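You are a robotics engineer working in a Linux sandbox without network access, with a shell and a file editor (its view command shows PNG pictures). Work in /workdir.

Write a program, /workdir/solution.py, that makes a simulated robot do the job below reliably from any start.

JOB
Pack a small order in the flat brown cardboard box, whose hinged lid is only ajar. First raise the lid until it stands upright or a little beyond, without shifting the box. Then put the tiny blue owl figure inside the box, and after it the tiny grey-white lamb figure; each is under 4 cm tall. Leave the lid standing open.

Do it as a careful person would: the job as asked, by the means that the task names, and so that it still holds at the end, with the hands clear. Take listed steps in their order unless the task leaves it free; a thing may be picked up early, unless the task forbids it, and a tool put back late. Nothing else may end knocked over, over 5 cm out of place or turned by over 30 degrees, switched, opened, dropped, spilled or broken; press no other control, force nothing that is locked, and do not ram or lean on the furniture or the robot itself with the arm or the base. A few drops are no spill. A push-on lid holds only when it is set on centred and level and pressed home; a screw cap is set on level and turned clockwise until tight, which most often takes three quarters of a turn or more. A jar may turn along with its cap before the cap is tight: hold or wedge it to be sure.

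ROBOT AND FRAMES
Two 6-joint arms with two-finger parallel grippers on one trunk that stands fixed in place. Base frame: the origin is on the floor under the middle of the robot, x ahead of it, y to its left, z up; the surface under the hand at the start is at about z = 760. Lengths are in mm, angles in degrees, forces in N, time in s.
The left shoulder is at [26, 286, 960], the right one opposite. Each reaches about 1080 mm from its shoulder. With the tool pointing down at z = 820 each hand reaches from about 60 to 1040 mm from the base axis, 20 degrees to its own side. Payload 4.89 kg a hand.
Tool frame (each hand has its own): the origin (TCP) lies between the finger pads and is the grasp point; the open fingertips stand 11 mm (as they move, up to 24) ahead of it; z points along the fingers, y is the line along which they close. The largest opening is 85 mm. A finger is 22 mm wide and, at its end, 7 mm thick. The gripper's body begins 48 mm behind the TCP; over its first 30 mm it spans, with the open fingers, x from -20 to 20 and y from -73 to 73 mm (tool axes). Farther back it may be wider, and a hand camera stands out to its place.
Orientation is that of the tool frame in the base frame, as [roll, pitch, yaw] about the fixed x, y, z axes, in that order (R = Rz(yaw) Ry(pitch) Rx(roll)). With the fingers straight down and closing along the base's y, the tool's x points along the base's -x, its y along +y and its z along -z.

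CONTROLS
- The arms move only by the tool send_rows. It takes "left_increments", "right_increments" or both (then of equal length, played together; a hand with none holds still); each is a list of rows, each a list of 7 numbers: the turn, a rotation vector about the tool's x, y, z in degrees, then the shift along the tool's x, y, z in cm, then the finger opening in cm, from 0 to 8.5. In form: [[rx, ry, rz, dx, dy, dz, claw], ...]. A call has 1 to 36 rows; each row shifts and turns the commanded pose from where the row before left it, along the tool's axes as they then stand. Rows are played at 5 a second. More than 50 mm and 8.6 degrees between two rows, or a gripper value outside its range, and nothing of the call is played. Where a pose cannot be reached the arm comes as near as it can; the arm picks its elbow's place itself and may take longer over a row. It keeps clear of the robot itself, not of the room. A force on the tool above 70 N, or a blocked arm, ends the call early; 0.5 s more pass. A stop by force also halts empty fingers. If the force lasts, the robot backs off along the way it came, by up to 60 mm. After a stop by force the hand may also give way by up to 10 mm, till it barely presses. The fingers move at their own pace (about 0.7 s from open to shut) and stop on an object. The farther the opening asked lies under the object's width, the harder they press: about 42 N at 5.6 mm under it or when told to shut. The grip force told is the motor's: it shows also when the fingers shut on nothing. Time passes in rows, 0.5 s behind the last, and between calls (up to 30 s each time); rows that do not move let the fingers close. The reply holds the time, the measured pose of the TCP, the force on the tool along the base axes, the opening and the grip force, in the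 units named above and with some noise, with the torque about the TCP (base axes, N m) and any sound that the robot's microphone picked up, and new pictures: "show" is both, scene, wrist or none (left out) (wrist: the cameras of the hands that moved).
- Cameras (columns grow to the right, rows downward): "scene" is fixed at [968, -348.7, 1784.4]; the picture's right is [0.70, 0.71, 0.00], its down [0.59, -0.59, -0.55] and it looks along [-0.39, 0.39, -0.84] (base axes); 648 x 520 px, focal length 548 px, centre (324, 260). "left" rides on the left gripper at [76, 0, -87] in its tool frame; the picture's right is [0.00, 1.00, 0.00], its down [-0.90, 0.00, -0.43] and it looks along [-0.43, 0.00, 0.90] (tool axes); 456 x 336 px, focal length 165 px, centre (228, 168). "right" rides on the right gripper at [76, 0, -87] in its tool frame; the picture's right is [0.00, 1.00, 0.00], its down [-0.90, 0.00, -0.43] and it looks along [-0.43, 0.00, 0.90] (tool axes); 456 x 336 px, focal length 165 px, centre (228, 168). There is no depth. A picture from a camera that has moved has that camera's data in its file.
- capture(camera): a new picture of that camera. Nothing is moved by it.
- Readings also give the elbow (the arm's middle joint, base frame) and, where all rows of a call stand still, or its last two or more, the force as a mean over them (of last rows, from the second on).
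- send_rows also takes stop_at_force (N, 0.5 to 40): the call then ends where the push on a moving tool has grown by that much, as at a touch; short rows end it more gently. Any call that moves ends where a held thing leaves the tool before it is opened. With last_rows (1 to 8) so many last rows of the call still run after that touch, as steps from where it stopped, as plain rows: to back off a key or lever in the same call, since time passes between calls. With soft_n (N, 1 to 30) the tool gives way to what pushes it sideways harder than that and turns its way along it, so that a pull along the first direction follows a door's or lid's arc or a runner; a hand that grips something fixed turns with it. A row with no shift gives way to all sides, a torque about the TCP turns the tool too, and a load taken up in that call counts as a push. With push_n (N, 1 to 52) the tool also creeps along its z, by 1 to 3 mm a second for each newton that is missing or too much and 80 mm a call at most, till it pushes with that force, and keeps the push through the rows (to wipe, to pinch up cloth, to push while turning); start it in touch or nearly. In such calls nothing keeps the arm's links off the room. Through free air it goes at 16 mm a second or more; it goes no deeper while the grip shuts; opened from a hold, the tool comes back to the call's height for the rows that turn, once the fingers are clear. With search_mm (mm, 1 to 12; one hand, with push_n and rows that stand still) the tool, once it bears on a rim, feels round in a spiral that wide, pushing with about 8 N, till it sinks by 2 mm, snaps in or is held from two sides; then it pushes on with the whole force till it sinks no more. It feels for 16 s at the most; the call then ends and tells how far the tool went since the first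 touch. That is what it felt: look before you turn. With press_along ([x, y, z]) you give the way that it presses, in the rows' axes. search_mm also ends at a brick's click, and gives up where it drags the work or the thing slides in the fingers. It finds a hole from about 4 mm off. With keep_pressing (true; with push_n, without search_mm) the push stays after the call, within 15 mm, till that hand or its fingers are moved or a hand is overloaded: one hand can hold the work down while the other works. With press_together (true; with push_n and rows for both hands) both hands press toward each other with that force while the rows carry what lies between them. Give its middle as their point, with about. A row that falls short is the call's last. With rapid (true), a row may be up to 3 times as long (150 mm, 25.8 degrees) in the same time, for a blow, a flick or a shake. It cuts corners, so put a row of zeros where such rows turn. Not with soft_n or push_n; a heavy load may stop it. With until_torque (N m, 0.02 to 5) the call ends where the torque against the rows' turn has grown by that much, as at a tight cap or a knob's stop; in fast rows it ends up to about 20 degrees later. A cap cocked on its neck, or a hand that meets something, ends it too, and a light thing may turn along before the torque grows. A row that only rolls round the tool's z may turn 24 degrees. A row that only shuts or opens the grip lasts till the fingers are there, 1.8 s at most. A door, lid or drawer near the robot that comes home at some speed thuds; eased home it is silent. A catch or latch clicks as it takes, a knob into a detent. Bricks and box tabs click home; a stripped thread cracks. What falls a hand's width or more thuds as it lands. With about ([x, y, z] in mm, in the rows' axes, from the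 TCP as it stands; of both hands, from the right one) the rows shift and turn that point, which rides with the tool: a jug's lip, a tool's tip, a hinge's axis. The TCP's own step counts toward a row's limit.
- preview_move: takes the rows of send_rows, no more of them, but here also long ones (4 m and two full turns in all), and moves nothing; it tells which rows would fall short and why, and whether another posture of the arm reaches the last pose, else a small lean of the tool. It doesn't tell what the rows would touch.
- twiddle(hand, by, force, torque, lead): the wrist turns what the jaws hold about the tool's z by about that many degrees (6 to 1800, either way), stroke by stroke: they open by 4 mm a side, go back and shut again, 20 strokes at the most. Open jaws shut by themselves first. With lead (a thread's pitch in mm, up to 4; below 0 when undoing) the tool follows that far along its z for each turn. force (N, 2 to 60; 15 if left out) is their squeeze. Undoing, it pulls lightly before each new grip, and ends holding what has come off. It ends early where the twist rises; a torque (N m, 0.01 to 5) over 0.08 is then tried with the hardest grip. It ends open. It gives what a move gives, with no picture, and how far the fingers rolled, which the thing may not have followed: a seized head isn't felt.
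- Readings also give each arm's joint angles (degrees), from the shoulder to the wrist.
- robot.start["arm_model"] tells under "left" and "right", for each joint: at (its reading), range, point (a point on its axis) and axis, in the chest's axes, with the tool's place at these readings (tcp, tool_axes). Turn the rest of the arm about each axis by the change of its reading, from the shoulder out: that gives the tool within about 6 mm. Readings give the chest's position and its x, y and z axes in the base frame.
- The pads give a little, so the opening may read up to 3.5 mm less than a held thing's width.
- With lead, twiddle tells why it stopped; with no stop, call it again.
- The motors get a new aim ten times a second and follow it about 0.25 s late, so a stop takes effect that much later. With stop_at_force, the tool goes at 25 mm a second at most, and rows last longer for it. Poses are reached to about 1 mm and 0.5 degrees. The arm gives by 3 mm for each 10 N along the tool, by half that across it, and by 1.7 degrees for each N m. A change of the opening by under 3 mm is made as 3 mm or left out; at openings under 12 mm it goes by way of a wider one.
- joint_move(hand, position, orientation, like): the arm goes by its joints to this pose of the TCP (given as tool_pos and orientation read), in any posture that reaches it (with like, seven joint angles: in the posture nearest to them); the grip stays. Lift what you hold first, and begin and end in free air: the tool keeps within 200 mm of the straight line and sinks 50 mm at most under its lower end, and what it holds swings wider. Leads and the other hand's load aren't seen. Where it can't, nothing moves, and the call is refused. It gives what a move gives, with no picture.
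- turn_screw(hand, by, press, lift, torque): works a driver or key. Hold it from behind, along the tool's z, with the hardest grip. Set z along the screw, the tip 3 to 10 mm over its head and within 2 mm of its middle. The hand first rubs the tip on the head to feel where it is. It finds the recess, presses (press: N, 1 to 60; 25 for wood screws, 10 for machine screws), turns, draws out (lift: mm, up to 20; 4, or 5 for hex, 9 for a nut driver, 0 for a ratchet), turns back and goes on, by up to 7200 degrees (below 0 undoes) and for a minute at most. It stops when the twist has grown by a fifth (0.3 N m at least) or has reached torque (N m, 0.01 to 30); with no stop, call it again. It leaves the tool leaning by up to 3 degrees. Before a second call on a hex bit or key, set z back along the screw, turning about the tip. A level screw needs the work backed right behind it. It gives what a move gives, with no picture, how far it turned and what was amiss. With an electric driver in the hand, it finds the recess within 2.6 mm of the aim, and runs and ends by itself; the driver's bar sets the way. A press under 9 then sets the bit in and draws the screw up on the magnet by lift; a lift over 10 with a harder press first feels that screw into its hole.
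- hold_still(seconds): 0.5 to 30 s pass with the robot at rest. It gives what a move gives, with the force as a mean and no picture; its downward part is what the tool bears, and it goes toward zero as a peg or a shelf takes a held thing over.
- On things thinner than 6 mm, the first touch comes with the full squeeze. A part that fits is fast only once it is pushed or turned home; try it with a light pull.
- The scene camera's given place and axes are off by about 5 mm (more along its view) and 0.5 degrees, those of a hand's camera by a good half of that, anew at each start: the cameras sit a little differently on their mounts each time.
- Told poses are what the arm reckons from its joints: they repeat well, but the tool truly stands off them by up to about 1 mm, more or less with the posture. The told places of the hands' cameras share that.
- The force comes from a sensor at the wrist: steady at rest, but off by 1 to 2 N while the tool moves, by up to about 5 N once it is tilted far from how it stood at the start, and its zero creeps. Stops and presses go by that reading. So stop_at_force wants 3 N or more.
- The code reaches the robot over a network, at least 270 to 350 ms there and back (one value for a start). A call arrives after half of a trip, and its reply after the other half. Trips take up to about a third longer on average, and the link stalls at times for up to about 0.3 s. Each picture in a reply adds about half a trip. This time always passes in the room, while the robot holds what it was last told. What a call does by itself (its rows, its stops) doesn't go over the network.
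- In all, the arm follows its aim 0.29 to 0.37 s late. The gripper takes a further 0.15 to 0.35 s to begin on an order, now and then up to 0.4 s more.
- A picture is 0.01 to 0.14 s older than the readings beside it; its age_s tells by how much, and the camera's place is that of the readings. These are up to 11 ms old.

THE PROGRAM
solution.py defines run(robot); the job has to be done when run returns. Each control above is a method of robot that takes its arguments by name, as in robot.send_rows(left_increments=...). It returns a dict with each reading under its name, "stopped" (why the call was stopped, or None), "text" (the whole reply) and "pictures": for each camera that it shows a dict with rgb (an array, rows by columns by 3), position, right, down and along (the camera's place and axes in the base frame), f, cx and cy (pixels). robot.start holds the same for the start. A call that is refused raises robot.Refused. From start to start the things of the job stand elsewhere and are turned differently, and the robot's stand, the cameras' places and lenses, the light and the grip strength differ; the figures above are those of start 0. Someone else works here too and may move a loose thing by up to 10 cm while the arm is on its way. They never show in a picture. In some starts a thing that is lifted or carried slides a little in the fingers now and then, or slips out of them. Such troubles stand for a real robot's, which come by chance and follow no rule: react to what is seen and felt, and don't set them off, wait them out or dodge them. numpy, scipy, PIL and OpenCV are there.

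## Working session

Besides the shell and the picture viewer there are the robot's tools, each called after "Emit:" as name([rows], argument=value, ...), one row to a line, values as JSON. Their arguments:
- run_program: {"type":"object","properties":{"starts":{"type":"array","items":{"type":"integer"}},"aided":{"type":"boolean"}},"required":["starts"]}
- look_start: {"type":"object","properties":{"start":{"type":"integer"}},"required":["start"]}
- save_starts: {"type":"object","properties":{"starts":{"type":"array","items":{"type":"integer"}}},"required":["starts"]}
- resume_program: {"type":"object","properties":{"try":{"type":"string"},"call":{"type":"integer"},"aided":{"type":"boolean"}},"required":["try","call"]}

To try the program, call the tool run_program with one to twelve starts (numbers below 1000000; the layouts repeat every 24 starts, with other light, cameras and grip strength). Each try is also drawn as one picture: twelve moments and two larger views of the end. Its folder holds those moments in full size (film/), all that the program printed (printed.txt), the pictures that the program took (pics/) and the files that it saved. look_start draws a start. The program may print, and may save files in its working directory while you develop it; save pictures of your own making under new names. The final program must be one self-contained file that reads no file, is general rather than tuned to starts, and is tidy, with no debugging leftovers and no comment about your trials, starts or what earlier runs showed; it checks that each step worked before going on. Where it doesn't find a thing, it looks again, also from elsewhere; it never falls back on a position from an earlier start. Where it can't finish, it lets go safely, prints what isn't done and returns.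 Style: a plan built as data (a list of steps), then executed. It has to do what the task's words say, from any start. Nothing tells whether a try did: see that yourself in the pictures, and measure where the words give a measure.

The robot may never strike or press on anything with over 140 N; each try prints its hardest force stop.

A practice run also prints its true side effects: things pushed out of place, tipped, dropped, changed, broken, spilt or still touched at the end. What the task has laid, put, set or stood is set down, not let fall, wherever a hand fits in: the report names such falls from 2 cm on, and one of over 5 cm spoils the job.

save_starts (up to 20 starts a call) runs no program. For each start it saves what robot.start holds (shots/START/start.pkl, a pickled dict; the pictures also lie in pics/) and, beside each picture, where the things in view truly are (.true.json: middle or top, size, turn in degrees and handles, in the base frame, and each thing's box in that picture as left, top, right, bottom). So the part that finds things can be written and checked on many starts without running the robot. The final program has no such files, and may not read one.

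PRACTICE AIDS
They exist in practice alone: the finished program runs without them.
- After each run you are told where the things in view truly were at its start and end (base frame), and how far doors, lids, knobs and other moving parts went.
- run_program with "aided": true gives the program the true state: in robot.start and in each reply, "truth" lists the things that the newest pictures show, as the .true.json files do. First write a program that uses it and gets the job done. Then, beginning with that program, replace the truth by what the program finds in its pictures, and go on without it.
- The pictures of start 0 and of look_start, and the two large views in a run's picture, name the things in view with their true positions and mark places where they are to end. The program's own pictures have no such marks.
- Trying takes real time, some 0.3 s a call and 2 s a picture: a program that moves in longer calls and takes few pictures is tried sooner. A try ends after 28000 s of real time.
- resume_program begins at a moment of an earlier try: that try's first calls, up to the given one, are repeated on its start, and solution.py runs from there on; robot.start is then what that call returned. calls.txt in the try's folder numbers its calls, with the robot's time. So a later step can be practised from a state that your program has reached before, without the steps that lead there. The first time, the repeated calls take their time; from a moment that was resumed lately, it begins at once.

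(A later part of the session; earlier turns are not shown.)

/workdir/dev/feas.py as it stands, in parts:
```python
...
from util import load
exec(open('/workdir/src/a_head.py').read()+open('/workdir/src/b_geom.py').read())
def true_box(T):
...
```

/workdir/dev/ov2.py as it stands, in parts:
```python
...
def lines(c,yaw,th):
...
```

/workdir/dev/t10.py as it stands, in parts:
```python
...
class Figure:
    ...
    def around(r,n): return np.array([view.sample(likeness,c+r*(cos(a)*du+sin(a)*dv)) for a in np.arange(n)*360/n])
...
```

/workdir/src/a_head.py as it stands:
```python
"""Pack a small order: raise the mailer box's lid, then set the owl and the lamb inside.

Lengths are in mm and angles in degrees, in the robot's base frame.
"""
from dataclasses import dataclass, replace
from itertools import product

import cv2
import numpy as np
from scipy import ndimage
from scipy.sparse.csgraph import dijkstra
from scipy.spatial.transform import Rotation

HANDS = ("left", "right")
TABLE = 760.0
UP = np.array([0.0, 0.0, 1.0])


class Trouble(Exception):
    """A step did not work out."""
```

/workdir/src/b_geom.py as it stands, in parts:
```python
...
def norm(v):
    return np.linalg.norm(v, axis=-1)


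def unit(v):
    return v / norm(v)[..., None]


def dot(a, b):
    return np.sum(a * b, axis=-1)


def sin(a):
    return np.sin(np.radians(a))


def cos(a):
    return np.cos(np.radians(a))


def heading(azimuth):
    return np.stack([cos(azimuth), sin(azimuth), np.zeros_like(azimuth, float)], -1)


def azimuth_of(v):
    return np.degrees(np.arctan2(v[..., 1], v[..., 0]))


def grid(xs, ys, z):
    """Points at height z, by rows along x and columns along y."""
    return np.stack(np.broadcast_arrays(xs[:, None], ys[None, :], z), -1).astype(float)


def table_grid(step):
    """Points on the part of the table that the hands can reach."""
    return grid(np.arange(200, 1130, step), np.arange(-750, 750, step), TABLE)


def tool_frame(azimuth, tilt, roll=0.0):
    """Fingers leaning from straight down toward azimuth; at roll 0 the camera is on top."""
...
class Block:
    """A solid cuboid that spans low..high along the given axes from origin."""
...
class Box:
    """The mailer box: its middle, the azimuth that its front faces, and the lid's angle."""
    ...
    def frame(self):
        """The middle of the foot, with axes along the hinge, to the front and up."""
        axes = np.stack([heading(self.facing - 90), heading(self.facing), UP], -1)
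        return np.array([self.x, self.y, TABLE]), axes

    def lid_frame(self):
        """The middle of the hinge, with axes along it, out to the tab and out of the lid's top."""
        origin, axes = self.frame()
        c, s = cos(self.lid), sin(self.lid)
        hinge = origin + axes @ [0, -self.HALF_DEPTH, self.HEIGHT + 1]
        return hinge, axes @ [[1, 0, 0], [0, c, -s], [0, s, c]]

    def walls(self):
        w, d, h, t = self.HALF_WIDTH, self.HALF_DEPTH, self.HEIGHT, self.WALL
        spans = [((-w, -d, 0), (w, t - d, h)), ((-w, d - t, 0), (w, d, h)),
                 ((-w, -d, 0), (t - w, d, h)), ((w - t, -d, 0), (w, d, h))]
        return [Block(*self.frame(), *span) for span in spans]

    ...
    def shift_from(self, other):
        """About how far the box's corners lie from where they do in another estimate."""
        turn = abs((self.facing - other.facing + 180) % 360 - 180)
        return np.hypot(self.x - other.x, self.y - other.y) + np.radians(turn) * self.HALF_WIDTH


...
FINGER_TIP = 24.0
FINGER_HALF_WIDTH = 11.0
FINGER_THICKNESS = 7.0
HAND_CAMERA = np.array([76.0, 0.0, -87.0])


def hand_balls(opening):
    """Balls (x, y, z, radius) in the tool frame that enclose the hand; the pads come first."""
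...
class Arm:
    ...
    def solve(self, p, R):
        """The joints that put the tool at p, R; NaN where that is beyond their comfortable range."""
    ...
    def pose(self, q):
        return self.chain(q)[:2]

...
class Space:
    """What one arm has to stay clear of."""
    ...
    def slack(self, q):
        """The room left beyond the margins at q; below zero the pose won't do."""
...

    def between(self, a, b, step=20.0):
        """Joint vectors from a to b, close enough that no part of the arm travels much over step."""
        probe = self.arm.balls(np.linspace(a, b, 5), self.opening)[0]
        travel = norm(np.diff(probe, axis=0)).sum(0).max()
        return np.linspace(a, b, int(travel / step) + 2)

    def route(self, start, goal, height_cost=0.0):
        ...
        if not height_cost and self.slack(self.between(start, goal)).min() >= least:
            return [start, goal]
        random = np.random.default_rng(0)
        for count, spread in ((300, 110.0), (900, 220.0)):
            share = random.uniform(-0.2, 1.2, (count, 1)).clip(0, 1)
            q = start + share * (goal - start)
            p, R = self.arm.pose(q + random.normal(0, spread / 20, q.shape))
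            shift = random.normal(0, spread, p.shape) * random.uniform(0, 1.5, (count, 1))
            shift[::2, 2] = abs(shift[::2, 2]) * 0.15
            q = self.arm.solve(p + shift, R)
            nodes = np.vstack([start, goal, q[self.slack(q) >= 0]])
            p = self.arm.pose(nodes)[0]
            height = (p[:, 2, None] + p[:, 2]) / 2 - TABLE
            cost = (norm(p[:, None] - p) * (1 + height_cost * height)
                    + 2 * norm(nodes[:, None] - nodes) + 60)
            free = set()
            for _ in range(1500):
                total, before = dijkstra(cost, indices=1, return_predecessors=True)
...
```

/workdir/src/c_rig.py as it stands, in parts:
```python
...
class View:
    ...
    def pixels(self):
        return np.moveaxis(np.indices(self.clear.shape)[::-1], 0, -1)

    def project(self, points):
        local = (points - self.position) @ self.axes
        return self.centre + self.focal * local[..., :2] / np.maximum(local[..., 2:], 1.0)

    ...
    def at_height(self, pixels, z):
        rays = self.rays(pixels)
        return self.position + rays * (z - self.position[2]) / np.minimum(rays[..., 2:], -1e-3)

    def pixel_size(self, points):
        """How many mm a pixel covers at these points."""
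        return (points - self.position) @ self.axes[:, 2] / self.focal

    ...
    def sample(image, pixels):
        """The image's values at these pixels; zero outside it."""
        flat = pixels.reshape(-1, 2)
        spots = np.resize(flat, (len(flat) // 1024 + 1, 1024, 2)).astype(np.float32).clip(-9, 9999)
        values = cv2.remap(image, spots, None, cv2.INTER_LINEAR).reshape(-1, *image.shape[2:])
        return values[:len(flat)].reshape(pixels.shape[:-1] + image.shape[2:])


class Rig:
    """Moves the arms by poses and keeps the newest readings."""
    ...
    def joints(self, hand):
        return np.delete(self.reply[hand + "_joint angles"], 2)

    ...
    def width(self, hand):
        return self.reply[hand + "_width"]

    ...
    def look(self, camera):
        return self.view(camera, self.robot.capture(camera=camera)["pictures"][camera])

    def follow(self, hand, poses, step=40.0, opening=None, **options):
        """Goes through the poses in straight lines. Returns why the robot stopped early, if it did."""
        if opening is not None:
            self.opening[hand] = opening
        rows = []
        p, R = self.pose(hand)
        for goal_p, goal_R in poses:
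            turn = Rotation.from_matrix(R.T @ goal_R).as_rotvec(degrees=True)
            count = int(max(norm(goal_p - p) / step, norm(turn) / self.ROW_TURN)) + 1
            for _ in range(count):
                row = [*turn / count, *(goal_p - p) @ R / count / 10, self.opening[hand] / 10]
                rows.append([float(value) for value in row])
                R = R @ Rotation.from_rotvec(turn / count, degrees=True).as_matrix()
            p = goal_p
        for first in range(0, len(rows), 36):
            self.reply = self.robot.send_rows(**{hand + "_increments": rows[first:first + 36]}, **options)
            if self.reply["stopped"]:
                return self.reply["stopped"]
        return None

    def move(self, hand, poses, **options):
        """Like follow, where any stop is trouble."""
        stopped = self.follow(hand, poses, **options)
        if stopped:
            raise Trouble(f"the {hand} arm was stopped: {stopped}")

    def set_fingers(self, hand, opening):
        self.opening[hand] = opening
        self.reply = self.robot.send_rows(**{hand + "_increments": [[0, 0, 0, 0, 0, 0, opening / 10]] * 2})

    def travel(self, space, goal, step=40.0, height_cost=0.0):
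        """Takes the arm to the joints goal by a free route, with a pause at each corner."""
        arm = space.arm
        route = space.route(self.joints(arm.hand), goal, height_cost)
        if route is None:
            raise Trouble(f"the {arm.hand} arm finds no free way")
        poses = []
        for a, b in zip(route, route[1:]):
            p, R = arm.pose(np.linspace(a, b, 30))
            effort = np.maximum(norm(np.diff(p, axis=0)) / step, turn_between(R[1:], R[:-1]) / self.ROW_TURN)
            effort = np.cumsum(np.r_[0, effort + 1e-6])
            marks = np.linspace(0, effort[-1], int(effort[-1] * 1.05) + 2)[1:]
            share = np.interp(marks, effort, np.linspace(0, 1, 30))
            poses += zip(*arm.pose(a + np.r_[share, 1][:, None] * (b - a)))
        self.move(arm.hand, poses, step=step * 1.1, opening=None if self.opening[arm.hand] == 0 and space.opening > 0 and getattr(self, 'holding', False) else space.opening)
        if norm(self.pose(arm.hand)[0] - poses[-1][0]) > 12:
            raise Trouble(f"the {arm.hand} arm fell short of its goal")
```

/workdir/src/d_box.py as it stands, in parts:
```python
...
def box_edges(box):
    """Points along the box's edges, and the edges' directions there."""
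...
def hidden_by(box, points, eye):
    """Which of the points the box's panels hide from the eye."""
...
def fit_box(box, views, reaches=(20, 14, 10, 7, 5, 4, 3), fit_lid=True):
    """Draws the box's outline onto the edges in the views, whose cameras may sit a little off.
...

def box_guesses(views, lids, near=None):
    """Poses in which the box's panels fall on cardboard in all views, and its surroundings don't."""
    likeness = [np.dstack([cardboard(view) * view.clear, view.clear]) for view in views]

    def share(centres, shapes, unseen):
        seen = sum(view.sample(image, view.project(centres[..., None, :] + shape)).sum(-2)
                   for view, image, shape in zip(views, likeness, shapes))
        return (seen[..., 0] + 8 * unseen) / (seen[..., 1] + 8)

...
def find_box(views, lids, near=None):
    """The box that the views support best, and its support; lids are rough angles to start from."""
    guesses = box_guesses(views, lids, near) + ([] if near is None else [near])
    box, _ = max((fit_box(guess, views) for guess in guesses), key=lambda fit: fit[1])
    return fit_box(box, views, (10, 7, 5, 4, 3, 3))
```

View /workdir/dev/s.png

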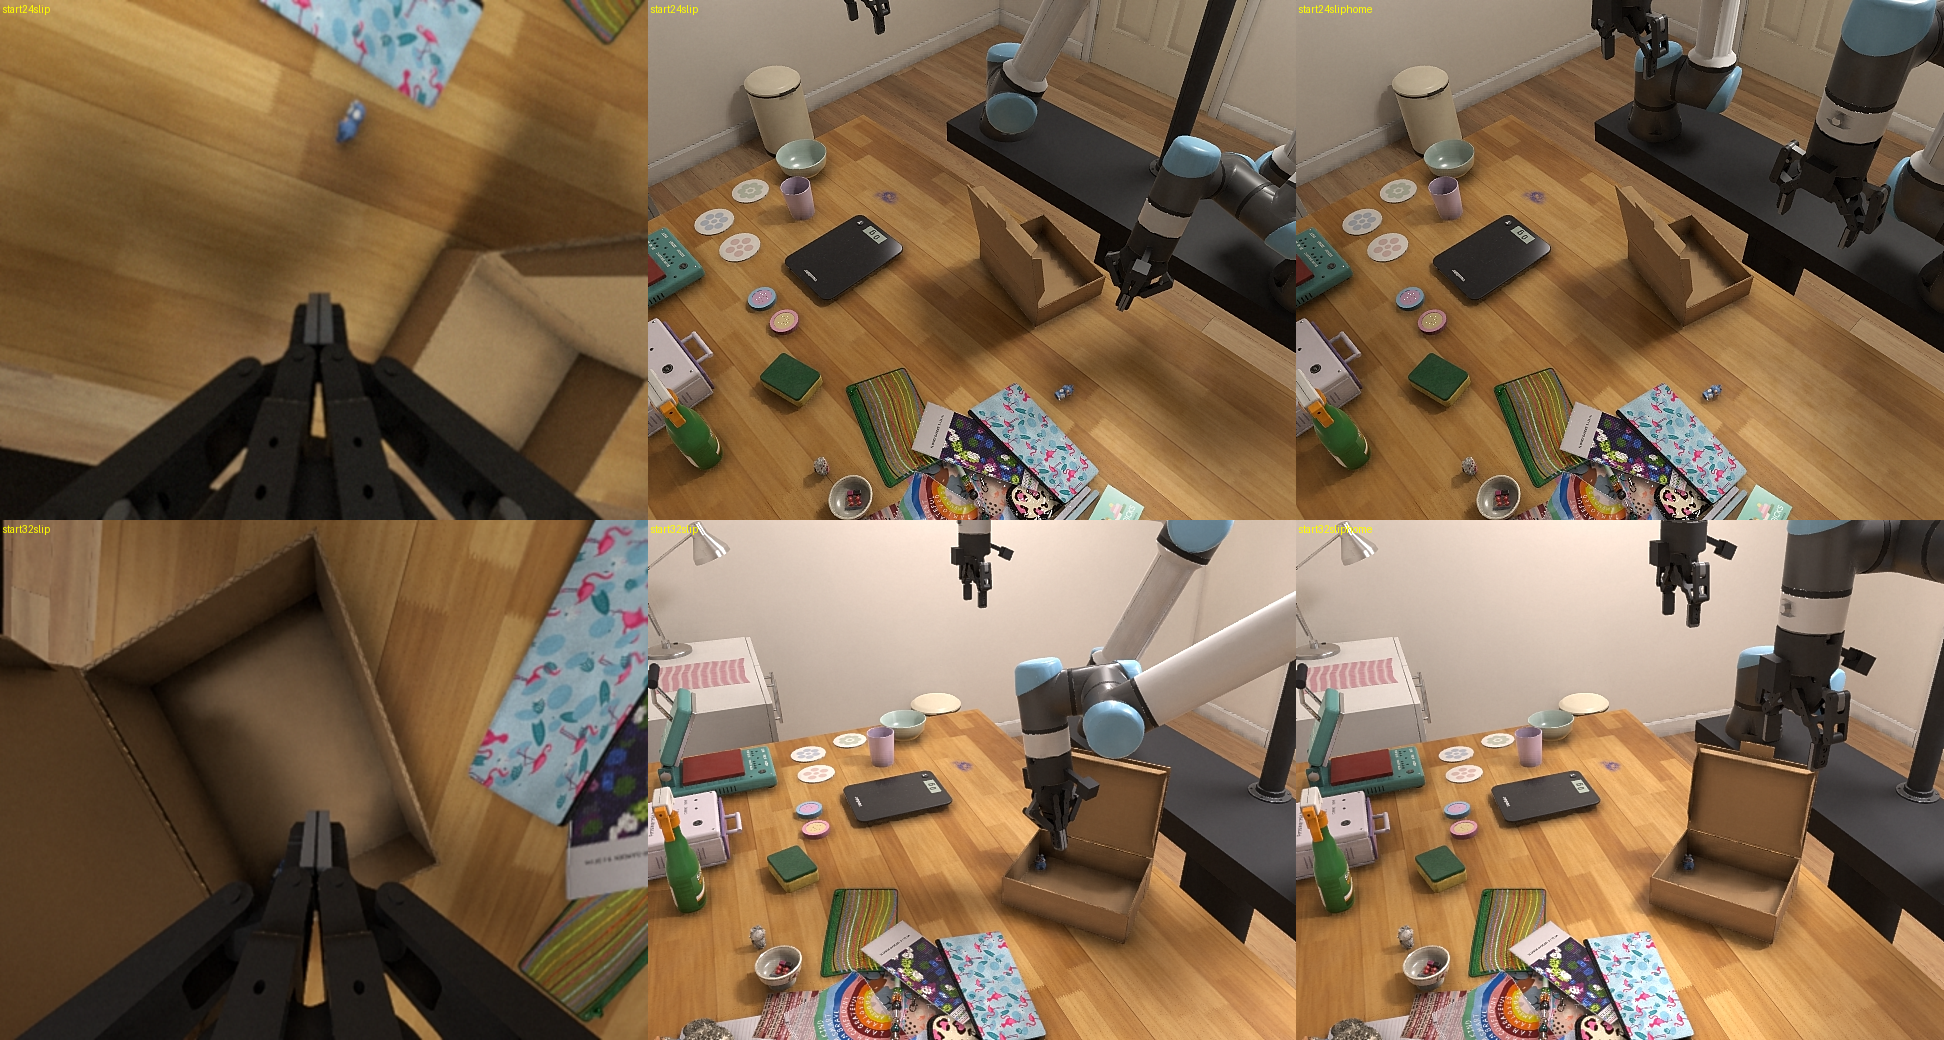

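```bash
cd /workdir; cat > src/e_fig.py <<'E'
# ---------------------------------------------------------------- seeing the clutter

def smooth(image, sigma):
    return cv2.GaussianBlur(image, (0, 0), sigma)


def bare_wood(view):
    """For each pixel, how like the bare table it is."""
    return np.exp(-(view.tone[..., 1] / 0.1) ** 4 - (view.tone[..., 2] / 0.14) ** 4)


def texture(view):
    """The picture's fine detail and colours, which the arm's moving shadow leaves alone, and its mask."""
    light = view.tone[..., 0]
    return np.dstack([2 * (light - smooth(light, 4.0)), view.tone[..., 1:], view.clear])


def surface_points(views, top):
    """For each view the points that it sees, by matching it with the others on level planes up to top.

    Where the match is in doubt, the point is NaN.
    """
    images = [texture(view) for view in views]
    corners = np.float32([[100, 100], [300, 100], [300, 200], [100, 200]])
    clouds = []
    for view, image in zip(views, images):
        drop = view.position[2] - TABLE
        heights = view.position[2] - 1 / np.linspace(1 / (drop + 20), 1 / (drop - top), 56)
        costs = []
        for z in heights:
            misfits = []
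            for other, other_image in zip(views, images):
                if other is not view:
                    warp = cv2.getPerspectiveTransform(np.float32(other.project(view.at_height(corners, z))), corners)
                    seen = cv2.warpPerspective(other_image, warp, image.shape[1::-1])
                    misfit = np.minimum(cv2.transform(cv2.absdiff(seen, image), np.array([[1, 1, 1, 0]])), 0.6)
                    misfits.append(smooth(np.where(seen[..., 3] > 0.99, misfit, 0.3), 2.0))
            costs.append((sum(misfits) - np.max(misfits, axis=0)) / (len(misfits) - 1))
        costs = np.array(costs)
        best = costs.argmin(0)
        inner = best.clip(1, len(heights) - 2)
        below, least, above = (np.take_along_axis(costs, inner[None] + k, 0)[0] for k in (-1, 0, 1))
        level = inner + ((below - above) / (below + above - 2 * least + 1e-6)).clip(-1, 1) / 2
        rival = np.where(abs(np.arange(len(heights))[:, None, None] - best) > 4, costs, 9).min(0)
        sure = (view.clear > 0) & (best == inner) & (least < 0.8 * rival - 0.005)
        z = np.where(sure, np.interp(level, np.arange(len(heights)), heights), np.nan)
        clouds.append(view.at_height(view.pixels(), z[..., None]))
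    return clouds


def agreed_points(views, clouds, tolerance):
    """The points that at least one other view has at the same place."""
    agreed = []
    for cloud in clouds:
        points = cloud[np.isfinite(cloud[..., 2])]
        votes = sum(norm(view.sample(np.float32(other), view.project(points).round()) - points) < tolerance
                    for view, other in zip(views, clouds) if other is not cloud)
        agreed.append(points[votes > 0])
    return np.concatenate(agreed)


class Clutter:
    """Things on the table, as posts that reach up to the given points."""
    CELL = 5.0

    def __init__(self, points=()):
        cells = np.unique(np.round(np.reshape(points, (-1, 3)) / self.CELL), axis=0) * self.CELL
        posts = np.concatenate([cells - drop * UP for drop in np.arange(0, 300, self.CELL)])
        self.tree = cKDTree(np.unique(posts[posts[:, 2] > TABLE], axis=0))

    def distance(self, points):
        return self.tree.query(np.nan_to_num(points), distance_upper_bound=120)[0]


# ---------------------------------------------------------------- seeing the figures

@dataclass(frozen=True)
class Figure:
    """A small figure: its size, and its tone (see View) with how far that may stray."""
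    name: str
    height: float
    width: float
    tone: tuple
    spread: tuple

    def likeness(self, view):
        return np.exp(-np.sum(np.float32((view.tone - self.tone) / self.spread) ** 4, -1))

    def outline(self, view, centres, axis, scale, count):
        """Pixels round the figure's outline at these centres, with its thickness scaled."""
        middle = view.project(centres)
        rays = unit(centres - view.position)
        right = unit(np.cross(view.axes[:, 1], rays))
        across = np.stack([right, np.cross(rays, right)], -2)
        slopes = view.project(centres[..., None, :] + across) - middle[..., None, :]
        spine = (across @ axis * (self.height - self.width) / 2)[..., None, :]
        normals = heading(np.arange(count) * 360 / count)[:, :2]
        offsets = np.tanh(dot(normals, spine))[..., None] * spine + normals * scale * self.width / 2
        return middle[..., None, :] + offsets @ slopes

    def match(self, views, images, centres, axis=UP, gap=2.5, box=None):
        """How well, up to 1, the figure at each centre covers a patch of likeness in the views that see it."""
        total, count = 0.0, 0.0
        for view, image in zip(views, images):
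            middle = view.project(centres)
            core = view.sample(image, self.outline(view, centres, axis, 0.6, 8)).mean(-1)
            ring = np.sort(view.sample(image, self.outline(view, centres, axis, gap, 16)), -1)
            seen = view.sample(view.clear, middle)
            if box:
                seen = seen * ~hidden_by(box, centres, view.position)
            total += seen * (0.75 * core + 0.25 * view.sample(image, middle) - (ring[..., -4:].mean(-1) + ring.mean(-1)) / 2)
            count += seen
        return total / np.maximum(count, min(len(views), 2))


OWL = Figure("owl", 34.0, 17.5, tone=(-0.4, -0.53, -0.84), spread=(0.8, 0.17, 0.23))
LAMB = Figure("lamb", 38.0, 19.5, tone=(-0.05, -0.06, -0.48), spread=(0.75, 0.27, 0.14))


def spots(figure, views, places, box, before=None):
    """The places that look most like the figure, with their scores.

    Those on bare wood score higher, and so do those that have changed since the view before.
    """
    images = [figure.likeness(view) for view in views]
    centres = places + np.array([8.0, 18.0, 30.0])[:, None, None, None] * UP
    scores = figure.match(views, images, centres, box=box)
    if before:
        change = smooth(views[0].tone - before.tone, 1.0) * before.clear[..., None] / (0.3, 0.1, 0.1)
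        fresh = np.sqrt(images[0]) * np.tanh(norm(change) ** 2).astype(np.float32)
        scores += 1.5 * figure.match(views[:1], [fresh], centres, box=box)
    peaks = (scores == ndimage.maximum_filter(scores, (5, 11, 11))) & (scores > 0.2)
    centres, scores = centres[peaks], scores[peaks]
    for view in views:
        scores += 0.3 * view.sample(bare_wood(view), figure.outline(view, centres, UP, 2.5, 16)).mean(-1) / len(views)
    return centres, scores


def fit_figure(figure, views, near, box, axes=None, lift=np.arange(4.0, 56.0, 3.0)):
    """The centre and long axis with which the figure, standing or lying, fits the views best; and how well."""
    images = [smooth(figure.likeness(view), 1.5 / view.pixel_size(near)) for view in views]
    axes = [UP, *heading(np.arange(0, 180, 15))] if axes is None else axes
    steps = np.arange(-30.0, 31.0, 3.0)
    centres = np.array(list(product(near[0] + steps, near[1] + steps, TABLE + lift)))
    rough = centres[figure.match(views, images, centres, box=box).argmax()]
    steps = np.arange(-7.5, 8.0, 1.5)
    centres = rough + np.array(list(product(steps, steps, 1.5 * steps if len(lift) > 1 else [0])))
    scores = np.array([figure.match(views, images, centres, axis, 1.5, box) for axis in axes])
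    best = scores.max(1).argmax()
    weights = np.exp((scores[best] - scores.max()) / 0.02)
    return weights @ centres / weights.sum(), axes[best], scores.max()


@dataclass(frozen=True)
class Sighting:
    """A figure seen from close by, the height of what it rests on, and the things round it."""
    centre: np.ndarray
    axis: np.ndarray
    score: float
    level: float
    around: Clutter


def examine(figure, views, near, box):
    """The figure as the close views show it; its score is zero where it is only a flat patch."""
    centre, axis, score = fit_figure(figure, views, near, box)
    points = agreed_points(views, surface_points(views, 85.0), 4.0)
    points = points[norm((points - centre)[:, :2]) < 140]
    on_table = (abs(points[:, 2] - TABLE) < 12) & (views[0].sample(bare_wood(views[0]), views[0].project(points)) > 0.5)
    camera_error = (np.median(points[on_table, 2]) - TABLE) * UP if on_table.sum() > 300 else 0 * UP
    centre, points = centre - camera_error, points - camera_error
    spine = (figure.height - figure.width) / 2
    offsets = points - centre
    apart = norm((offsets - np.clip(offsets @ axis, -spine, spine)[:, None] * axis)[:, :2]) - figure.width / 2
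    top = np.percentile(np.r_[points[apart < -2, 2], TABLE], 75)
    ground = np.percentile(np.r_[points[(apart > 5) & (apart < 25), 2], TABLE], 35)
    level = max(TABLE, min(ground, centre[2] - figure.width / 2 - spine * axis[2]))
    solid = top - ground > 0.5 * figure.width
    return Sighting(centre, axis, score * solid, level, Clutter(points[(apart > 8) & (points[:, 2] > level + 9)]))


E
python - <<'E'
import re
p='/workdir/src/a_head.py'; s=open(p).read()
s=s.replace("from scipy.spatial.transform","from scipy.spatial import cKDTree\nfrom scipy.spatial.transform"); open(p,'w').write(s)
p='/workdir/src/c_rig.py'; s=open(p).read()
s=s.replace("""        self.move(arm.hand, poses, step=step * 1.1, opening=None if self.opening[arm.hand] == 0 and space.opening > 0 and getattr(self, 'holding', False) else space.opening)
""","""        self.move(arm.hand, poses, step=step * 1.1)
""")
s=s.replace("""    def follow(self, hand, poses, step=40.0, opening=None, **options):
        \"\"\"Goes through the poses in straight lines. Returns why the robot stopped early, if it did.\"\"\"
        if opening is not None:
            self.opening[hand] = opening
""","""    def follow(self, hand, poses, step=40.0, **options):
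        \"\"\"Goes through the poses in straight lines. Returns why the robot stopped early, if it did.\"\"\"
""")
s=s.replace("""    def set_fingers(self, hand, opening):
        self.opening[hand] = opening
        self.reply = self.robot.send_rows(**{hand + "_increments": [[0, 0, 0, 0, 0, 0, opening / 10]] * 2})
""","""    def set_fingers(self, hand, opening):
        if opening != self.opening[hand]:
            self.opening[hand] = opening
            self.reply = self.robot.send_rows(**{hand + "_increments": [[0, 0, 0, 0, 0, 0, opening / 10]] * 2})
""")
s=s.replace("""        arm = space.arm
        route = space.route(""","""        arm = space.arm
        if abs(self.joints(arm.hand) - goal).max() < 1:
            return
        route = space.route(""")
open(p,'w').write(s)
p='/workdir/src/b_geom.py'; s=open(p).read()
s=s.replace("""            shift[::2, 2] = abs(shift[::2, 2]) * 0.15
""","""            shift[:, 2] = abs(shift[:, 2]) * np.resize([0.15, 1], count)
""")
s=s.replace("""HAND_CAMERA = np.array([76.0, 0.0, -87.0])
""","""HAND_CAMERA = np.array([76.0, 0.0, -87.0])
HAND_CAMERA_AXES = np.array([[0, 1, 0], [-0.9, 0, -0.43], [-0.43, 0, 0.9]]).T
""")
s=s.replace("""    def between(self, a, b, step=20.0):""","""    def cheapest(self, options, costs):
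        \"\"\"The index of the cheapest option, a run of joint vectors, that is free all along; or None.\"\"\"
        order = np.argsort(costs)[:np.isfinite(costs).sum()]
        for first in range(0, len(order), 50):
            batch = order[first:first + 50]
            free = self.slack(options[batch]).min(-1) >= 0
            if free.any():
                return batch[free.argmax()]
        return None

    def between(self, a, b, step=20.0):""")
open(p,'w').write(s)
E
cat > src/f_job.py <<'E'
# ---------------------------------------------------------------- planning the hand's poses

LID_GOAL, LID_LEAST = 101.0, 93.0
TAB_TOUCH = 182.0
HOVER, LAST_LOOK, OVER_BOX = 75.0, 45.0, 95.0
GRIP_AHEAD = 10.0


def viewpoint(space, now, eye, targets, taken):
    """Joints that bring the hand's camera near eye but apart from the taken places, with the targets in view."""
    steps = np.arange(-180.0, 181.0, 30.0)
    eyes = eye + np.array(list(product(steps, steps, (0, 50))))
    R = np.array([tool_frame(*lean) for lean in product(range(0, 360, 15), range(-20, 61, 10))])[:, None]
    right, down, ahead = np.moveaxis((targets - eyes[:, None]) @ (R @ HAND_CAMERA_AXES), -1, 0)
    in_view = (abs(right) < 1.2 * ahead) & (down > -0.9 * ahead) & (down < 0.05 * ahead)
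    q = space.arm.solve(eyes - R @ HAND_CAMERA, R)
    crowding = sum(np.maximum(80 - norm((eyes - other)[:, :2]), 0) for other in taken)
    costs = norm(eyes - eye) + 3 * crowding - 600 * in_view.mean(-1) + 0.6 * norm(q - now)
    best = space.cheapest(q.reshape(-1, 1, 6), costs.ravel())
    return None if best is None else q.reshape(-1, 6)[best]


def under_tab(box, R, gap=0.0):
    """The tool's place at which the shut fingers, turned as R, lie gap under the lid's tab."""
    hinge, axes = box.lid_frame()
    corners = np.array(list(product((-FINGER_HALF_WIDTH, FINGER_HALF_WIDTH), (-FINGER_THICKNESS, FINGER_THICKNESS),
                                    range(-34, 1, 2)))) @ R.T @ axes
    top = corners[TAB_TOUCH + corners[:, 1] <= box.TAB_END, 2].max()
    return hinge + axes @ [0, TAB_TOUCH, -2 - top - gap] - FINGER_TIP * R[:, 2]


def lid_sweep(box, aside, roll):
    """Poses that take the shut fingers under the tab, push it round its arc and leave it."""
    lids = np.linspace(box.lid, LID_GOAL, 14)
    R = [tool_frame(box.facing + 180 + aside, np.interp(lid, (25, LID_GOAL), (50, 5)), roll) for lid in lids]
    arc = [under_tab(replace(box, lid=lid), turn) for lid, turn in zip(lids, R)]
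    under = under_tab(box, R[0], 12.0)
    ready = under + 60 * box.lid_frame()[1][:, 1]
    away = arc[-1] - 35 * replace(box, lid=LID_GOAL).lid_frame()[1][:, 2]
    return np.array([ready, under, *arc, away, away + 70 * UP]), np.array([R[0], R[0], *R, R[-1], R[-1]])


@dataclass(frozen=True)
class Grasp:
    """The hand's pose on a figure that rests at the height level, and the opening to come with."""
    hand: str
    p: np.ndarray
    R: np.ndarray
    tilt: float
    opening: float
    level: float


def grasps(figure, sighting, spaces):
    """The ways to take the figure from above, the best first."""
    standing = sighting.axis[2] > 0.5
    leans = np.array(list(product(range(0, 360, 10), (5, 15, 25, 33, 40))))
    tilts = leans[:, 1]
    R = np.array([tool_frame(*lean) for lean in leans])
    tips = (FINGER_TIP - GRIP_AHEAD) * cos(tilts) + FINGER_HALF_WIDTH * sin(tilts)
    p = sighting.centre - GRIP_AHEAD * R[..., 2]
    p[:, 2] += sighting.level + tips + (5 if standing else 1) - sighting.centre[2]
    askew = abs(R[..., 1] @ sighting.axis)
    opening = figure.width + (26 if standing else 32)
    room = np.inf
    for balls in (hand_balls(opening), hand_balls(figure.width + 10)):
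        centres = p[:, None] + balls[:, :3] @ R.transpose(0, 2, 1)
        room = np.minimum(room, (sighting.around.distance(centres) - balls[:, 3]).min(-1))
    found = []
    for space in spaces:
        q = space.arm.solve(p[:, None] + np.outer([0, HOVER], UP), R[:, None])
        stretch = np.maximum(45 - q[:, 0, 2], 0)
        costs = 4 * np.maximum(12 - room, 0) + 80 * askew + 0.6 * abs(tilts - 13) + stretch + 0.15 * abs(q[:, 0, 5])
        for i in np.flatnonzero(replace(space, opening=opening).slack(q).min(-1) >= 0):
            found.append((costs[i], Grasp(space.arm.hand, p[i], R[i], tilts[i], opening, sighting.level)))
    return [grasp for _, grasp in sorted(found, key=lambda pair: pair[0])]


def placing(grasp, box, others, space):
    """The hand's pose at which the held figure rests on the box's floor, apart from the others; or None."""
    origin, axes = box.frame()
    places = np.array(list(product((-60, -30, 0, 30, 60), (-30, -10, 10, 30), [0])), float)
    leans = np.array(list(product(range(0, 360, 15), np.arange(grasp.tilt, -1, -8)[:4])))
    R = np.array([tool_frame(*lean) for lean in leans])[:, None]
    centres = origin + places @ axes.T
    p = centres - GRIP_AHEAD * R[..., 2]
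    p[..., 2] = grasp.p[2] - grasp.level + box.FLOOR
    q = space.arm.solve(p[..., None, :] + np.outer([0, 30, 60, OVER_BOX], UP), R[:, None])
    costs = (0.5 * norm(q[..., -1, :] - space.arm.solve(grasp.p[None], grasp.R[None]))
             + 12 * (grasp.tilt - leans[:, 1:]) + abs(places[:, 1] - 10))
    if others:
        gap = np.min([norm((centres - other)[:, :2]) for other in others], axis=0)
        costs += np.where(gap < 45, np.nan, 2 * np.maximum(70 - gap, 0))
    else:
        costs -= abs(places[:, 0])
    for margin in (16.0, 8.0):
        best = replace(space, margin=margin).cheapest(q.reshape(-1, 4, 6), costs.ravel())
        if best is not None:
            return p.reshape(-1, 3)[best], R[best // len(places), 0]
    return None


# ---------------------------------------------------------------- the job

class Packer:
    """The steps of the job, and what is known of the table. One hand works while the other is parked."""
    # Camera places: round the box along its axes; round a figure to the arm's right, ahead and up.
    BOX_EYES = np.array([(-130, 110, 420), (0, 20, 440), (130, 110, 420)], float)
    HIGH_EYES = np.array([(0, -230, 440), (-60, -160, 440), (0, -90, 440), (60, -160, 440)], float)
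    CLOSE_EYES = np.array([(0, -130, 215), (-65, -70, 215), (0, -10, 215), (65, -70, 215)], float)
    SURE, FAIR = 0.5, 0.3

    def __init__(self, robot):
        self.rig = Rig(robot)
        self.parking = {hand: arm.solve(np.array([380.0, 560.0 * arm.side, 1150.0]), tool_frame(180, 0))
                        for hand, arm in self.rig.arms.items()}
        self.hand = None
        self.box = None
        self.tall = Clutter()
        self.packed = {}
        self.last_seen = {}
        self.trail = []
        self.held = None

    def space(self, hand, blocks=None, parked=True, **margins):
        other = HANDS[1 - HANDS.index(hand)]
        balls = self.rig.arms[other].balls(self.parking[other], 85.0) if parked else self.rig.balls(other)
        if blocks is None:
            blocks = self.box.blocks() if self.box else []
        figures = [Block(centre, np.eye(3), (-12, -12, -20), (12, 12, 20)) for centre in self.packed.values()]
        opening = min(self.rig.width(hand), 85.0)
        return Space(self.rig.arms[hand], opening, balls, (*blocks, *figures, self.tall), **margins)

    def take(self, hand, opening):
        """Makes this the working hand."""
        other = HANDS[1 - HANDS.index(hand)]
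        self.rig.travel(self.space(other, parked=False), self.parking[other])
        self.hand = hand
        if not self.held:
            self.rig.set_fingers(hand, opening)

    def go_home(self):
        for hand in sorted(HANDS, key=lambda hand: hand != self.hand):
            self.rig.travel(self.space(hand, parked=False), self.rig.home[hand])
            self.rig.set_fingers(hand, 85.0)

    def views(self, hand, eyes, targets, headroom):
        """Pictures of the targets from the hand's camera, taken from as near to the eyes as may be."""
        self.take(hand, 85.0)
        views = []
        for eye in eyes:
            q = viewpoint(self.space(hand, headroom=headroom), self.rig.joints(hand), eye, targets,
                          [view.position for view in views])
            if q is not None:
                self.rig.travel(self.space(hand), q)
                views.append(self.rig.look(hand))
        return views

    def views_round(self, hand, place, eyes, radius, headroom):
        foot = np.array([place[0], place[1], TABLE])
        ahead = azimuth_of(foot - self.rig.arms[hand].base)
        eyes = foot + eyes @ np.array([heading(ahead - 90), heading(ahead), UP])
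        ring = np.outer(np.resize([radius, radius / 3], 16), [1, 1, 0]) * heading(np.arange(16) * 22.5)
        return self.views(hand, eyes, foot + ring, headroom)

    def sweep(self):
        """Places whose surroundings together cover the table."""
        return [np.array([x, y, TABLE]) for x, y in product((850, 500), (0, 330, -330))]

    # The box

    def find_box(self):
        views = list(self.rig.first_views.values())
        box, support = find_box(views, (25,))
        for place in self.sweep()[::-1]:
            if support > 0.4:
                break
            views = self.views_round("left" if place[1] > 0 else "right", place, self.HIGH_EYES[::2], 200, 280)
            box, support = find_box(views + [self.rig.look("scene")], (25, 60, 100))
        if support <= 0.4:
            raise Trouble("the box is not in sight")
        self.box = box
        self.hand = self.lid_motion()[0]

    def survey_box(self):
        """Looks at the box from above: where it is, how far its lid is open, and what is in it."""
        for _ in range(3):
            origin, axes = self.box.frame()
            views = self.views(self.hand, origin + self.BOX_EYES @ axes.T, box_edges(self.box)[0][::12], 275)
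            box, support = refit_box(self.box, views)
            if support < 0.5:
                box, support = find_box(views + [self.rig.look("scene")], (25, 50, 75, 100), self.box)
            shift, self.box = box.shift_from(self.box), box
            if support > 0.4 and shift < 40:
                break
        else:
            self.box = None
            raise Trouble("the box is not where it was")
        origin, axes = box.frame()
        floor = origin + grid(np.arange(-99, 100, 3), np.arange(-75, 76, 3), 0) @ axes.T
        self.packed = {}
        for figure in (OWL, LAMB):
            centres, scores = spots(figure, views, floor, box)
            if len(scores) and scores.max() > self.FAIR:
                self.packed[figure] = centres[scores.argmax()]

    def confirm_box(self, camera):
        """Makes sure that the box has not been moved since it was surveyed."""
        view = self.rig.look(camera)
        box, support = fit_box(self.box, [view], (7, 5, 4, 3), fit_lid=False)
        if support < 0.25 or box.shift_from(self.box) > 14:
            raise Trouble("the box seems to have been moved")

    def lid_motion(self):
        """The hand that can raise the lid, and its joints along the way."""
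        ways = product((0, 20, -20, 35, -35, 50, -50, 65, -65), (0, 180), HANDS)
        for aside, roll, hand in sorted(ways, key=lambda way: abs(way[0]) + way[1] / 8 + (way[2] != self.hand)):
            space = replace(self.space(hand, self.box.walls(), margin=5, headroom=60), opening=0.0)
            q = space.arm.solve(*lid_sweep(self.box, aside, roll))
            if space.slack(q).min() >= 0 and abs(np.diff(q, axis=0)).max() < 40:
                return hand, q
        raise Trouble("no hand reaches the lid's tab")

    def raise_lid(self):
        hand, q = self.lid_motion()
        poses = list(zip(*self.rig.arms[hand].pose(q)))
        self.take(hand, 0.0)
        self.rig.travel(self.space(hand), q[0])
        self.confirm_box(hand)
        try:
            self.rig.move(hand, poses[:2], step=15, stop_at_force=8)
        except Trouble:
            self.rig.move(hand, poses[:1], step=15)
            raise
        self.box = replace(self.box, lid=LID_GOAL)
        self.rig.move(hand, [*poses[2:-2], *poses[-3:]], step=20)

    # The figures

    def guesses(self, figure):
        """Places at which to look for the figure, the likeliest first."""
        first = self.rig.first_views["scene"]
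        if figure in self.last_seen:
            yield self.last_seen[figure]
        elif not self.trail:
            centres, scores = spots(figure, [first], table_grid(4.0), None)
            yield from centres[np.argsort(-scores)[:1]]
        self.go_home()
        centres, scores = spots(figure, [self.rig.look("scene")], table_grid(4.0), self.box, first)
        best = list(centres[np.argsort(-scores)[:4]])
        yield from best[:1] + self.trail + best[1:] + self.sweep()

    def grasps(self, figure, sighting):
        return grasps(figure, sighting, [self.space(hand, margin=5, headroom=-9) for hand in HANDS])

    def locate(self, figure):
        """Looks at each guess from high up, which also shows what stands tall there, and then from close by."""
        sightings = []
        for guess in self.guesses(figure):
            reach = self.grasps(figure, Sighting(guess, UP, 0, TABLE, Clutter()))
            hand = reach[0].hand if reach else "left" if guess[1] > 0 else "right"
            views = self.views_round(hand, guess, self.HIGH_EYES, 200, 280)
            if len(views) < 3:
                continue
            points = agreed_points(views, surface_points(views, 270.0), 12.0)
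            apart = np.min([block.distance(points) for block in self.box.blocks()], axis=0)
            self.tall = Clutter(points[(points[:, 2] > TABLE + 60) & (apart > 40) & (norm(points - guess) < 400)])
            steps = np.arange(-200, 200, 4.0)
            centres, scores = spots(figure, views, grid(guess[0] + steps, guess[1] + steps, TABLE), self.box)
            scores -= norm(centres - guess) / 400
            fresh = [centre for centre in centres[np.argsort(-scores)]
                     if all(norm(centre - sighting.centre) > 30 for sighting in sightings)]
            for centre in fresh[:2]:
                views = self.views_round(hand, centre, self.CLOSE_EYES, 70, 70)
                if len(views) >= 3:
                    sightings.append(examine(figure, views, centre, self.box))
                    if sightings[-1].score > self.SURE:
                        return sightings[-1]
        raise Trouble(f"the {figure.name} is not in sight")

    def placing(self, grasp):
        space = replace(self.space(grasp.hand, headroom=-9), opening=grasp.opening)
        return placing(grasp, self.box, list(self.packed.values()), space)

    def pick(self, figure):
        sighting = self.locate(figure)
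        self.last_seen[figure] = sighting.centre
        grasp = next((grasp for grasp in self.grasps(figure, sighting)[:40] if self.placing(grasp)), None)
        if grasp is None:
            raise Trouble(f"no hand can take the {figure.name} to the box")
        rig, hand, p, R = self.rig, grasp.hand, grasp.p, grasp.R
        self.take(hand, grasp.opening)
        rig.travel(self.space(hand), rig.arms[hand].solve(p + HOVER * UP, R))
        try:
            rig.move(hand, [(p + LAST_LOOK * UP, R)], step=15, stop_at_force=5)
            view = rig.look(hand)
            view.clear[:] = 1
            centre, _, score = fit_figure(figure, [view], sighting.centre, None, [sighting.axis],
                                          sighting.centre[2:] - TABLE)
            if score < 0.5 * sighting.score or norm(centre - sighting.centre) > 10:
                raise Trouble(f"the {figure.name} is no longer where it was seen")
            p = p + centre - sighting.centre
            if rig.follow(hand, [(p + 35 * UP, R), (p, R)], step=5, stop_at_force=4):
                p = rig.pose(hand)[0] + 2 * UP
                if p[2] > grasp.p[2] + 0.45 * figure.height:
                    raise Trouble(f"the fingers met something beside the {figure.name}")
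                rig.move(hand, [(p, R)])
            rig.set_fingers(hand, 0.0)
            if not 0.55 * figure.width < rig.width(hand) < figure.height + 3:
                rig.set_fingers(hand, grasp.opening)
                raise Trouble(f"the fingers missed the {figure.name}")
            self.held = replace(grasp, p=p)
        finally:
            rig.move(hand, [(rig.pose(hand)[0] * [1, 1, 0] + (grasp.p[2] + HOVER) * UP, R)], step=15)

    def set_down(self, p, R):
        """Lowers the held figure from above p until it rests, lets go and rises."""
        rig, grasp = self.rig, self.held
        try:
            rig.follow(grasp.hand, [(p + 15 * UP, R)], step=5, stop_at_force=4)
            if rig.pose(grasp.hand)[0][2] > p[2] + 22:
                raise Trouble("the hand met something on its way down")
            rig.follow(grasp.hand, [(p - 14 * UP, R)], step=2, stop_at_force=3)
            rig.set_fingers(grasp.hand, min(rig.width(grasp.hand) + 22, grasp.opening + 5))
            self.held = None
        finally:
            rig.move(grasp.hand, [(p + OVER_BOX * UP, R)], step=15)

    def carry(self):
        grasp = self.held
        place = self.placing(grasp)
        if place is None:
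            raise Trouble("the hand does not fit into the box")
        p, R = place
        over = self.rig.arms[grasp.hand].solve(p + OVER_BOX * UP, R)
        self.rig.travel(self.space(grasp.hand), over, step=30, height_cost=0.01)
        self.confirm_box(grasp.hand)
        self.set_down(p, R)

    def pack(self, figure):
        try:
            if not self.held:
                self.pick(figure)
            self.carry()
        except Trouble:
            if self.held and self.rig.width(self.hand) < 0.4 * figure.width:
                lost = self.rig.pose(self.hand)[0]
                self.trail = list(np.linspace(lost, self.held.p, 4)[:3])
                self.last_seen.pop(figure)
                self.held = None
            raise
        self.trail = []

    def finish(self):
        """Puts back what is still held, and takes the hands away."""
        if self.held:
            p, R = self.held.p, self.held.R
            self.rig.travel(self.space(self.hand), self.rig.arms[self.hand].solve(p + HOVER * UP, R))
            self.set_down(p, R)
        self.go_home()


@dataclass(frozen=True)
class Step:
    """What to do, how, and how to tell from the last look at the box that it is done."""
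    name: str
    act: Callable
    done: Callable


PLAN = [
    Step("find the box", Packer.find_box, lambda job: job.box is not None),
    Step("raise the lid", Packer.raise_lid, lambda job: job.box is not None and job.box.lid >= LID_LEAST),
    Step("put the owl in the box", lambda job: job.pack(OWL), lambda job: OWL in job.packed),
    Step("put the lamb in the box", lambda job: job.pack(LAMB), lambda job: LAMB in job.packed),
]
ATTEMPTS = 6


def run(robot):
    job = Packer(robot)
    tried = []

    def attempt(name, action):
        try:
            action(job)
        except (Trouble, robot.Refused) as trouble:
            print(f"Trouble while trying to {name}: {trouble}")

    while (undone := [step for step in PLAN if not step.done(job)]) and tried.count(undone[0]) < ATTEMPTS:
        tried.append(undone[0])
        attempt(undone[0].name, undone[0].act)
        if job.box:
            attempt("look at the box", Packer.survey_box)
    attempt("take the hands away", Packer.finish)
    print("Not done: " + "; ".join(step.name for step in undone) if undone else "The order is packed.")
E
python - <<'E'
p='/workdir/src/a_head.py'; s=open(p).read()
s=s.replace("from itertools import product\n","from itertools import product\nfrom typing import Callable\n"); open(p,'w').write(s)
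p='/workdir/src/d_box.py'; s=open(p).read()
s=s.replace('''def box_guesses(''','''def refit_box(box, views):
    """Like fit_box, but from several lid angles, since the lid's near edges are easily mistaken for each other."""
    fits = [fit_box(replace(box, lid=box.lid + change), views) for change in (0, -7, 7)]
    return fit_box(max(fits, key=lambda fit: fit[1])[0], views, (10, 7, 5, 4, 3, 3))


def box_guesses(''')
s=s.replace('''    box, _ = max((fit_box(guess, views) for guess in guesses), key=lambda fit: fit[1])
    return fit_box(box, views, (10, 7, 5, 4, 3, 3))
''','''    return refit_box(max((fit_box(guess, views) for guess in guesses), key=lambda fit: fit[1])[0], views)
''')
open(p,'w').write(s)
E
cat > dev/logger.py <<'E'


# ======== dev logging
import pickle as _pk, time as _time, sys as _sys
_LOG=[]; _T={}; _P=[]
def _note(r):
    for t in r.get('truth',[]) or []:
        if t['name']=='mailer box' and 'top' in t: continue
        _T[t['name']]=t
def _say(*a): _P.append(' '.join(str(x) for x in a))
def _who():
    f=_sys._getframe(2); n=[]
    while f:
        if f.f_code.co_name in('survey_box','confirm_box','pick','find_box','guesses','locate','carry','raise_lid'): n.append(f.f_code.co_name)
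        f=f.f_back
    return '<'.join(n)
_SET=[0]
def _look(self,camera):
    r=self.robot.capture(camera=camera); _note(r); v=self.view(camera,r['pictures'][camera])
    v.idx=len(_LOG)
    _LOG.append(dict(tag=_who(),cam=camera,pic=r['pictures'][camera],T=dict(_T),seen=[t['name'] for t in r.get('truth',[]) or []],q={h:self.joints(h) for h in HANDS},w={h:self.width(h) for h in HANDS}))
    return v
Rig.look=_look
_CALLS=[]
def _idx(a):
    if isinstance(a,View): return ('view',getattr(a,'idx',None))
    if isinstance(a,list) and a and isinstance(a[0],View): return ('views',[getattr(v,'idx',v.camera) for v in a])
    if isinstance(a,Figure): return a.name
    if isinstance(a,Box): return ('box',a.x,a.y,a.facing,a.lid)
    if isinstance(a,np.ndarray) and a.size>100: return None
    return a
def _tb():
    if 'mailer lid' not in _T: return None
    l=_T['mailer lid'];piv=np.array(l['pivot']);az=azimuth_of(np.array(l['axis']))+90
    c=piv+85*heading(az); return Box(c[0],c[1],az,l['now'])
def _r(x,n=0): return np.round(np.asarray(x,float),n).tolist()
def _wrap(name,show):
    f=globals()[name]
    def g(*a,**k):
        t=_time.process_time(); out=f(*a,**k); who=_who()
        _CALLS.append((name,who,[_idx(x) for x in a]))
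        s=show(a,out,who)
        if s: _say(name,who,s,f'{_time.process_time()-t:.1f}s')
        return out
    globals()[name]=g
def _sb(a,out,who):
    b,s=out; t=_tb()
    return f'{_r([b.x,b.y,b.facing,b.lid],1)} sup {s:.2f}'+(f' err {_r([b.x-t.x,b.y-t.y,(b.facing-t.facing+180)%360-180,b.lid-t.lid],1)}' if t else '')
def _tf(F):
    t=_T.get(F.name+' figure'); return f" true {t['centre']} tilt {t['tilt']}" if t and 'centre' in t else ''
_wrap('refit_box',_sb)
_wrap('fit_box',lambda a,o,w: _sb(a,o,w)+f' shift {o[0].shift_from(a[0]):.1f}' if w.startswith('confirm') else None)
_wrap('spots',lambda a,o,w: a[0].name+' '+' '.join(f'{o[1][i]:.2f}@{_r(o[0][i])}' for i in np.argsort(-o[1])[:3])+_tf(a[0]))
_wrap('fit_figure',lambda a,o,w: f'{a[0].name} {_r(o[0],1)} axis {_r(o[1],1)} {o[2]:.2f}'+_tf(a[0]))
_wrap('examine',lambda a,o,w: f'{_r(o.centre,1)} score {o.score:.2f} level {o.level:.1f} n {o.around.tree.n}')
_wrap('agreed_points',lambda a,o,w: None)
_wrap('surface_points',lambda a,o,w: 'ok')
_pl=Packer.placing
def _placing(self,g):
    o=_pl(self,g); _say('placing',g.hand,'tilt',g.tilt,'az',_r(azimuth_of(g.R[:,2])),_r(g.p,1),'->',o and (_r(o[0]),_r(azimuth_of(o[1][:,2])),_r(np.degrees(np.arccos(-o[1][2,2]))))); return o
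Packer.placing=_placing
_fo=Rig.follow
def _follow(self,hand,poses,**k):
    o=_fo(self,hand,poses,**k)
    if o or 'stop_at_force' in k: _say('follow',_who(),(o or '')[:70],'short',_r(self.pose(hand)[0]-poses[-1][0],1),'w',self.width(hand))
    return o
Rig.follow=_follow
_sf=Rig.set_fingers
def _setf(self,hand,o):
    _sf(self,hand,o)
    if o==0: _say('shut',hand,self.width(hand))
Rig.set_fingers=_setf
_run=run
def run(robot):
    _note(robot.start)
    for c,p in robot.start['pictures'].items():
        _LOG.append(dict(tag='start',cam=c,pic=p,T=dict(_T),q={h:np.delete(robot.start[h+'_joint angles'],2) for h in HANDS},w={h:robot.start[h+'_width'] for h in HANDS}))
    try: _run(robot)
    finally:
        _pk.dump(dict(start={k:v for k,v in robot.start.items() if k!='pictures'},log=_LOG,calls=_CALLS),open('log.pkl','wb'))
        open('dev.txt','w').write('\n'.join(_P)+f'\ncpu {_time.process_time():.0f}\n')
E
cat > build.sh <<'E'
#!/bin/bash
cd /workdir; cat src/[a-f]_*.py > solution.py
for x in "$@"; do cat dev/$x.py >> solution.py; done
python -m pyflakes solution.py 2>/dev/null; python -c "import ast;ast.parse(open('solution.py').read())"; wc -l solution.py
E
chmod +x build.sh; ./build.sh logger
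```

```text
1302 solution.py
```

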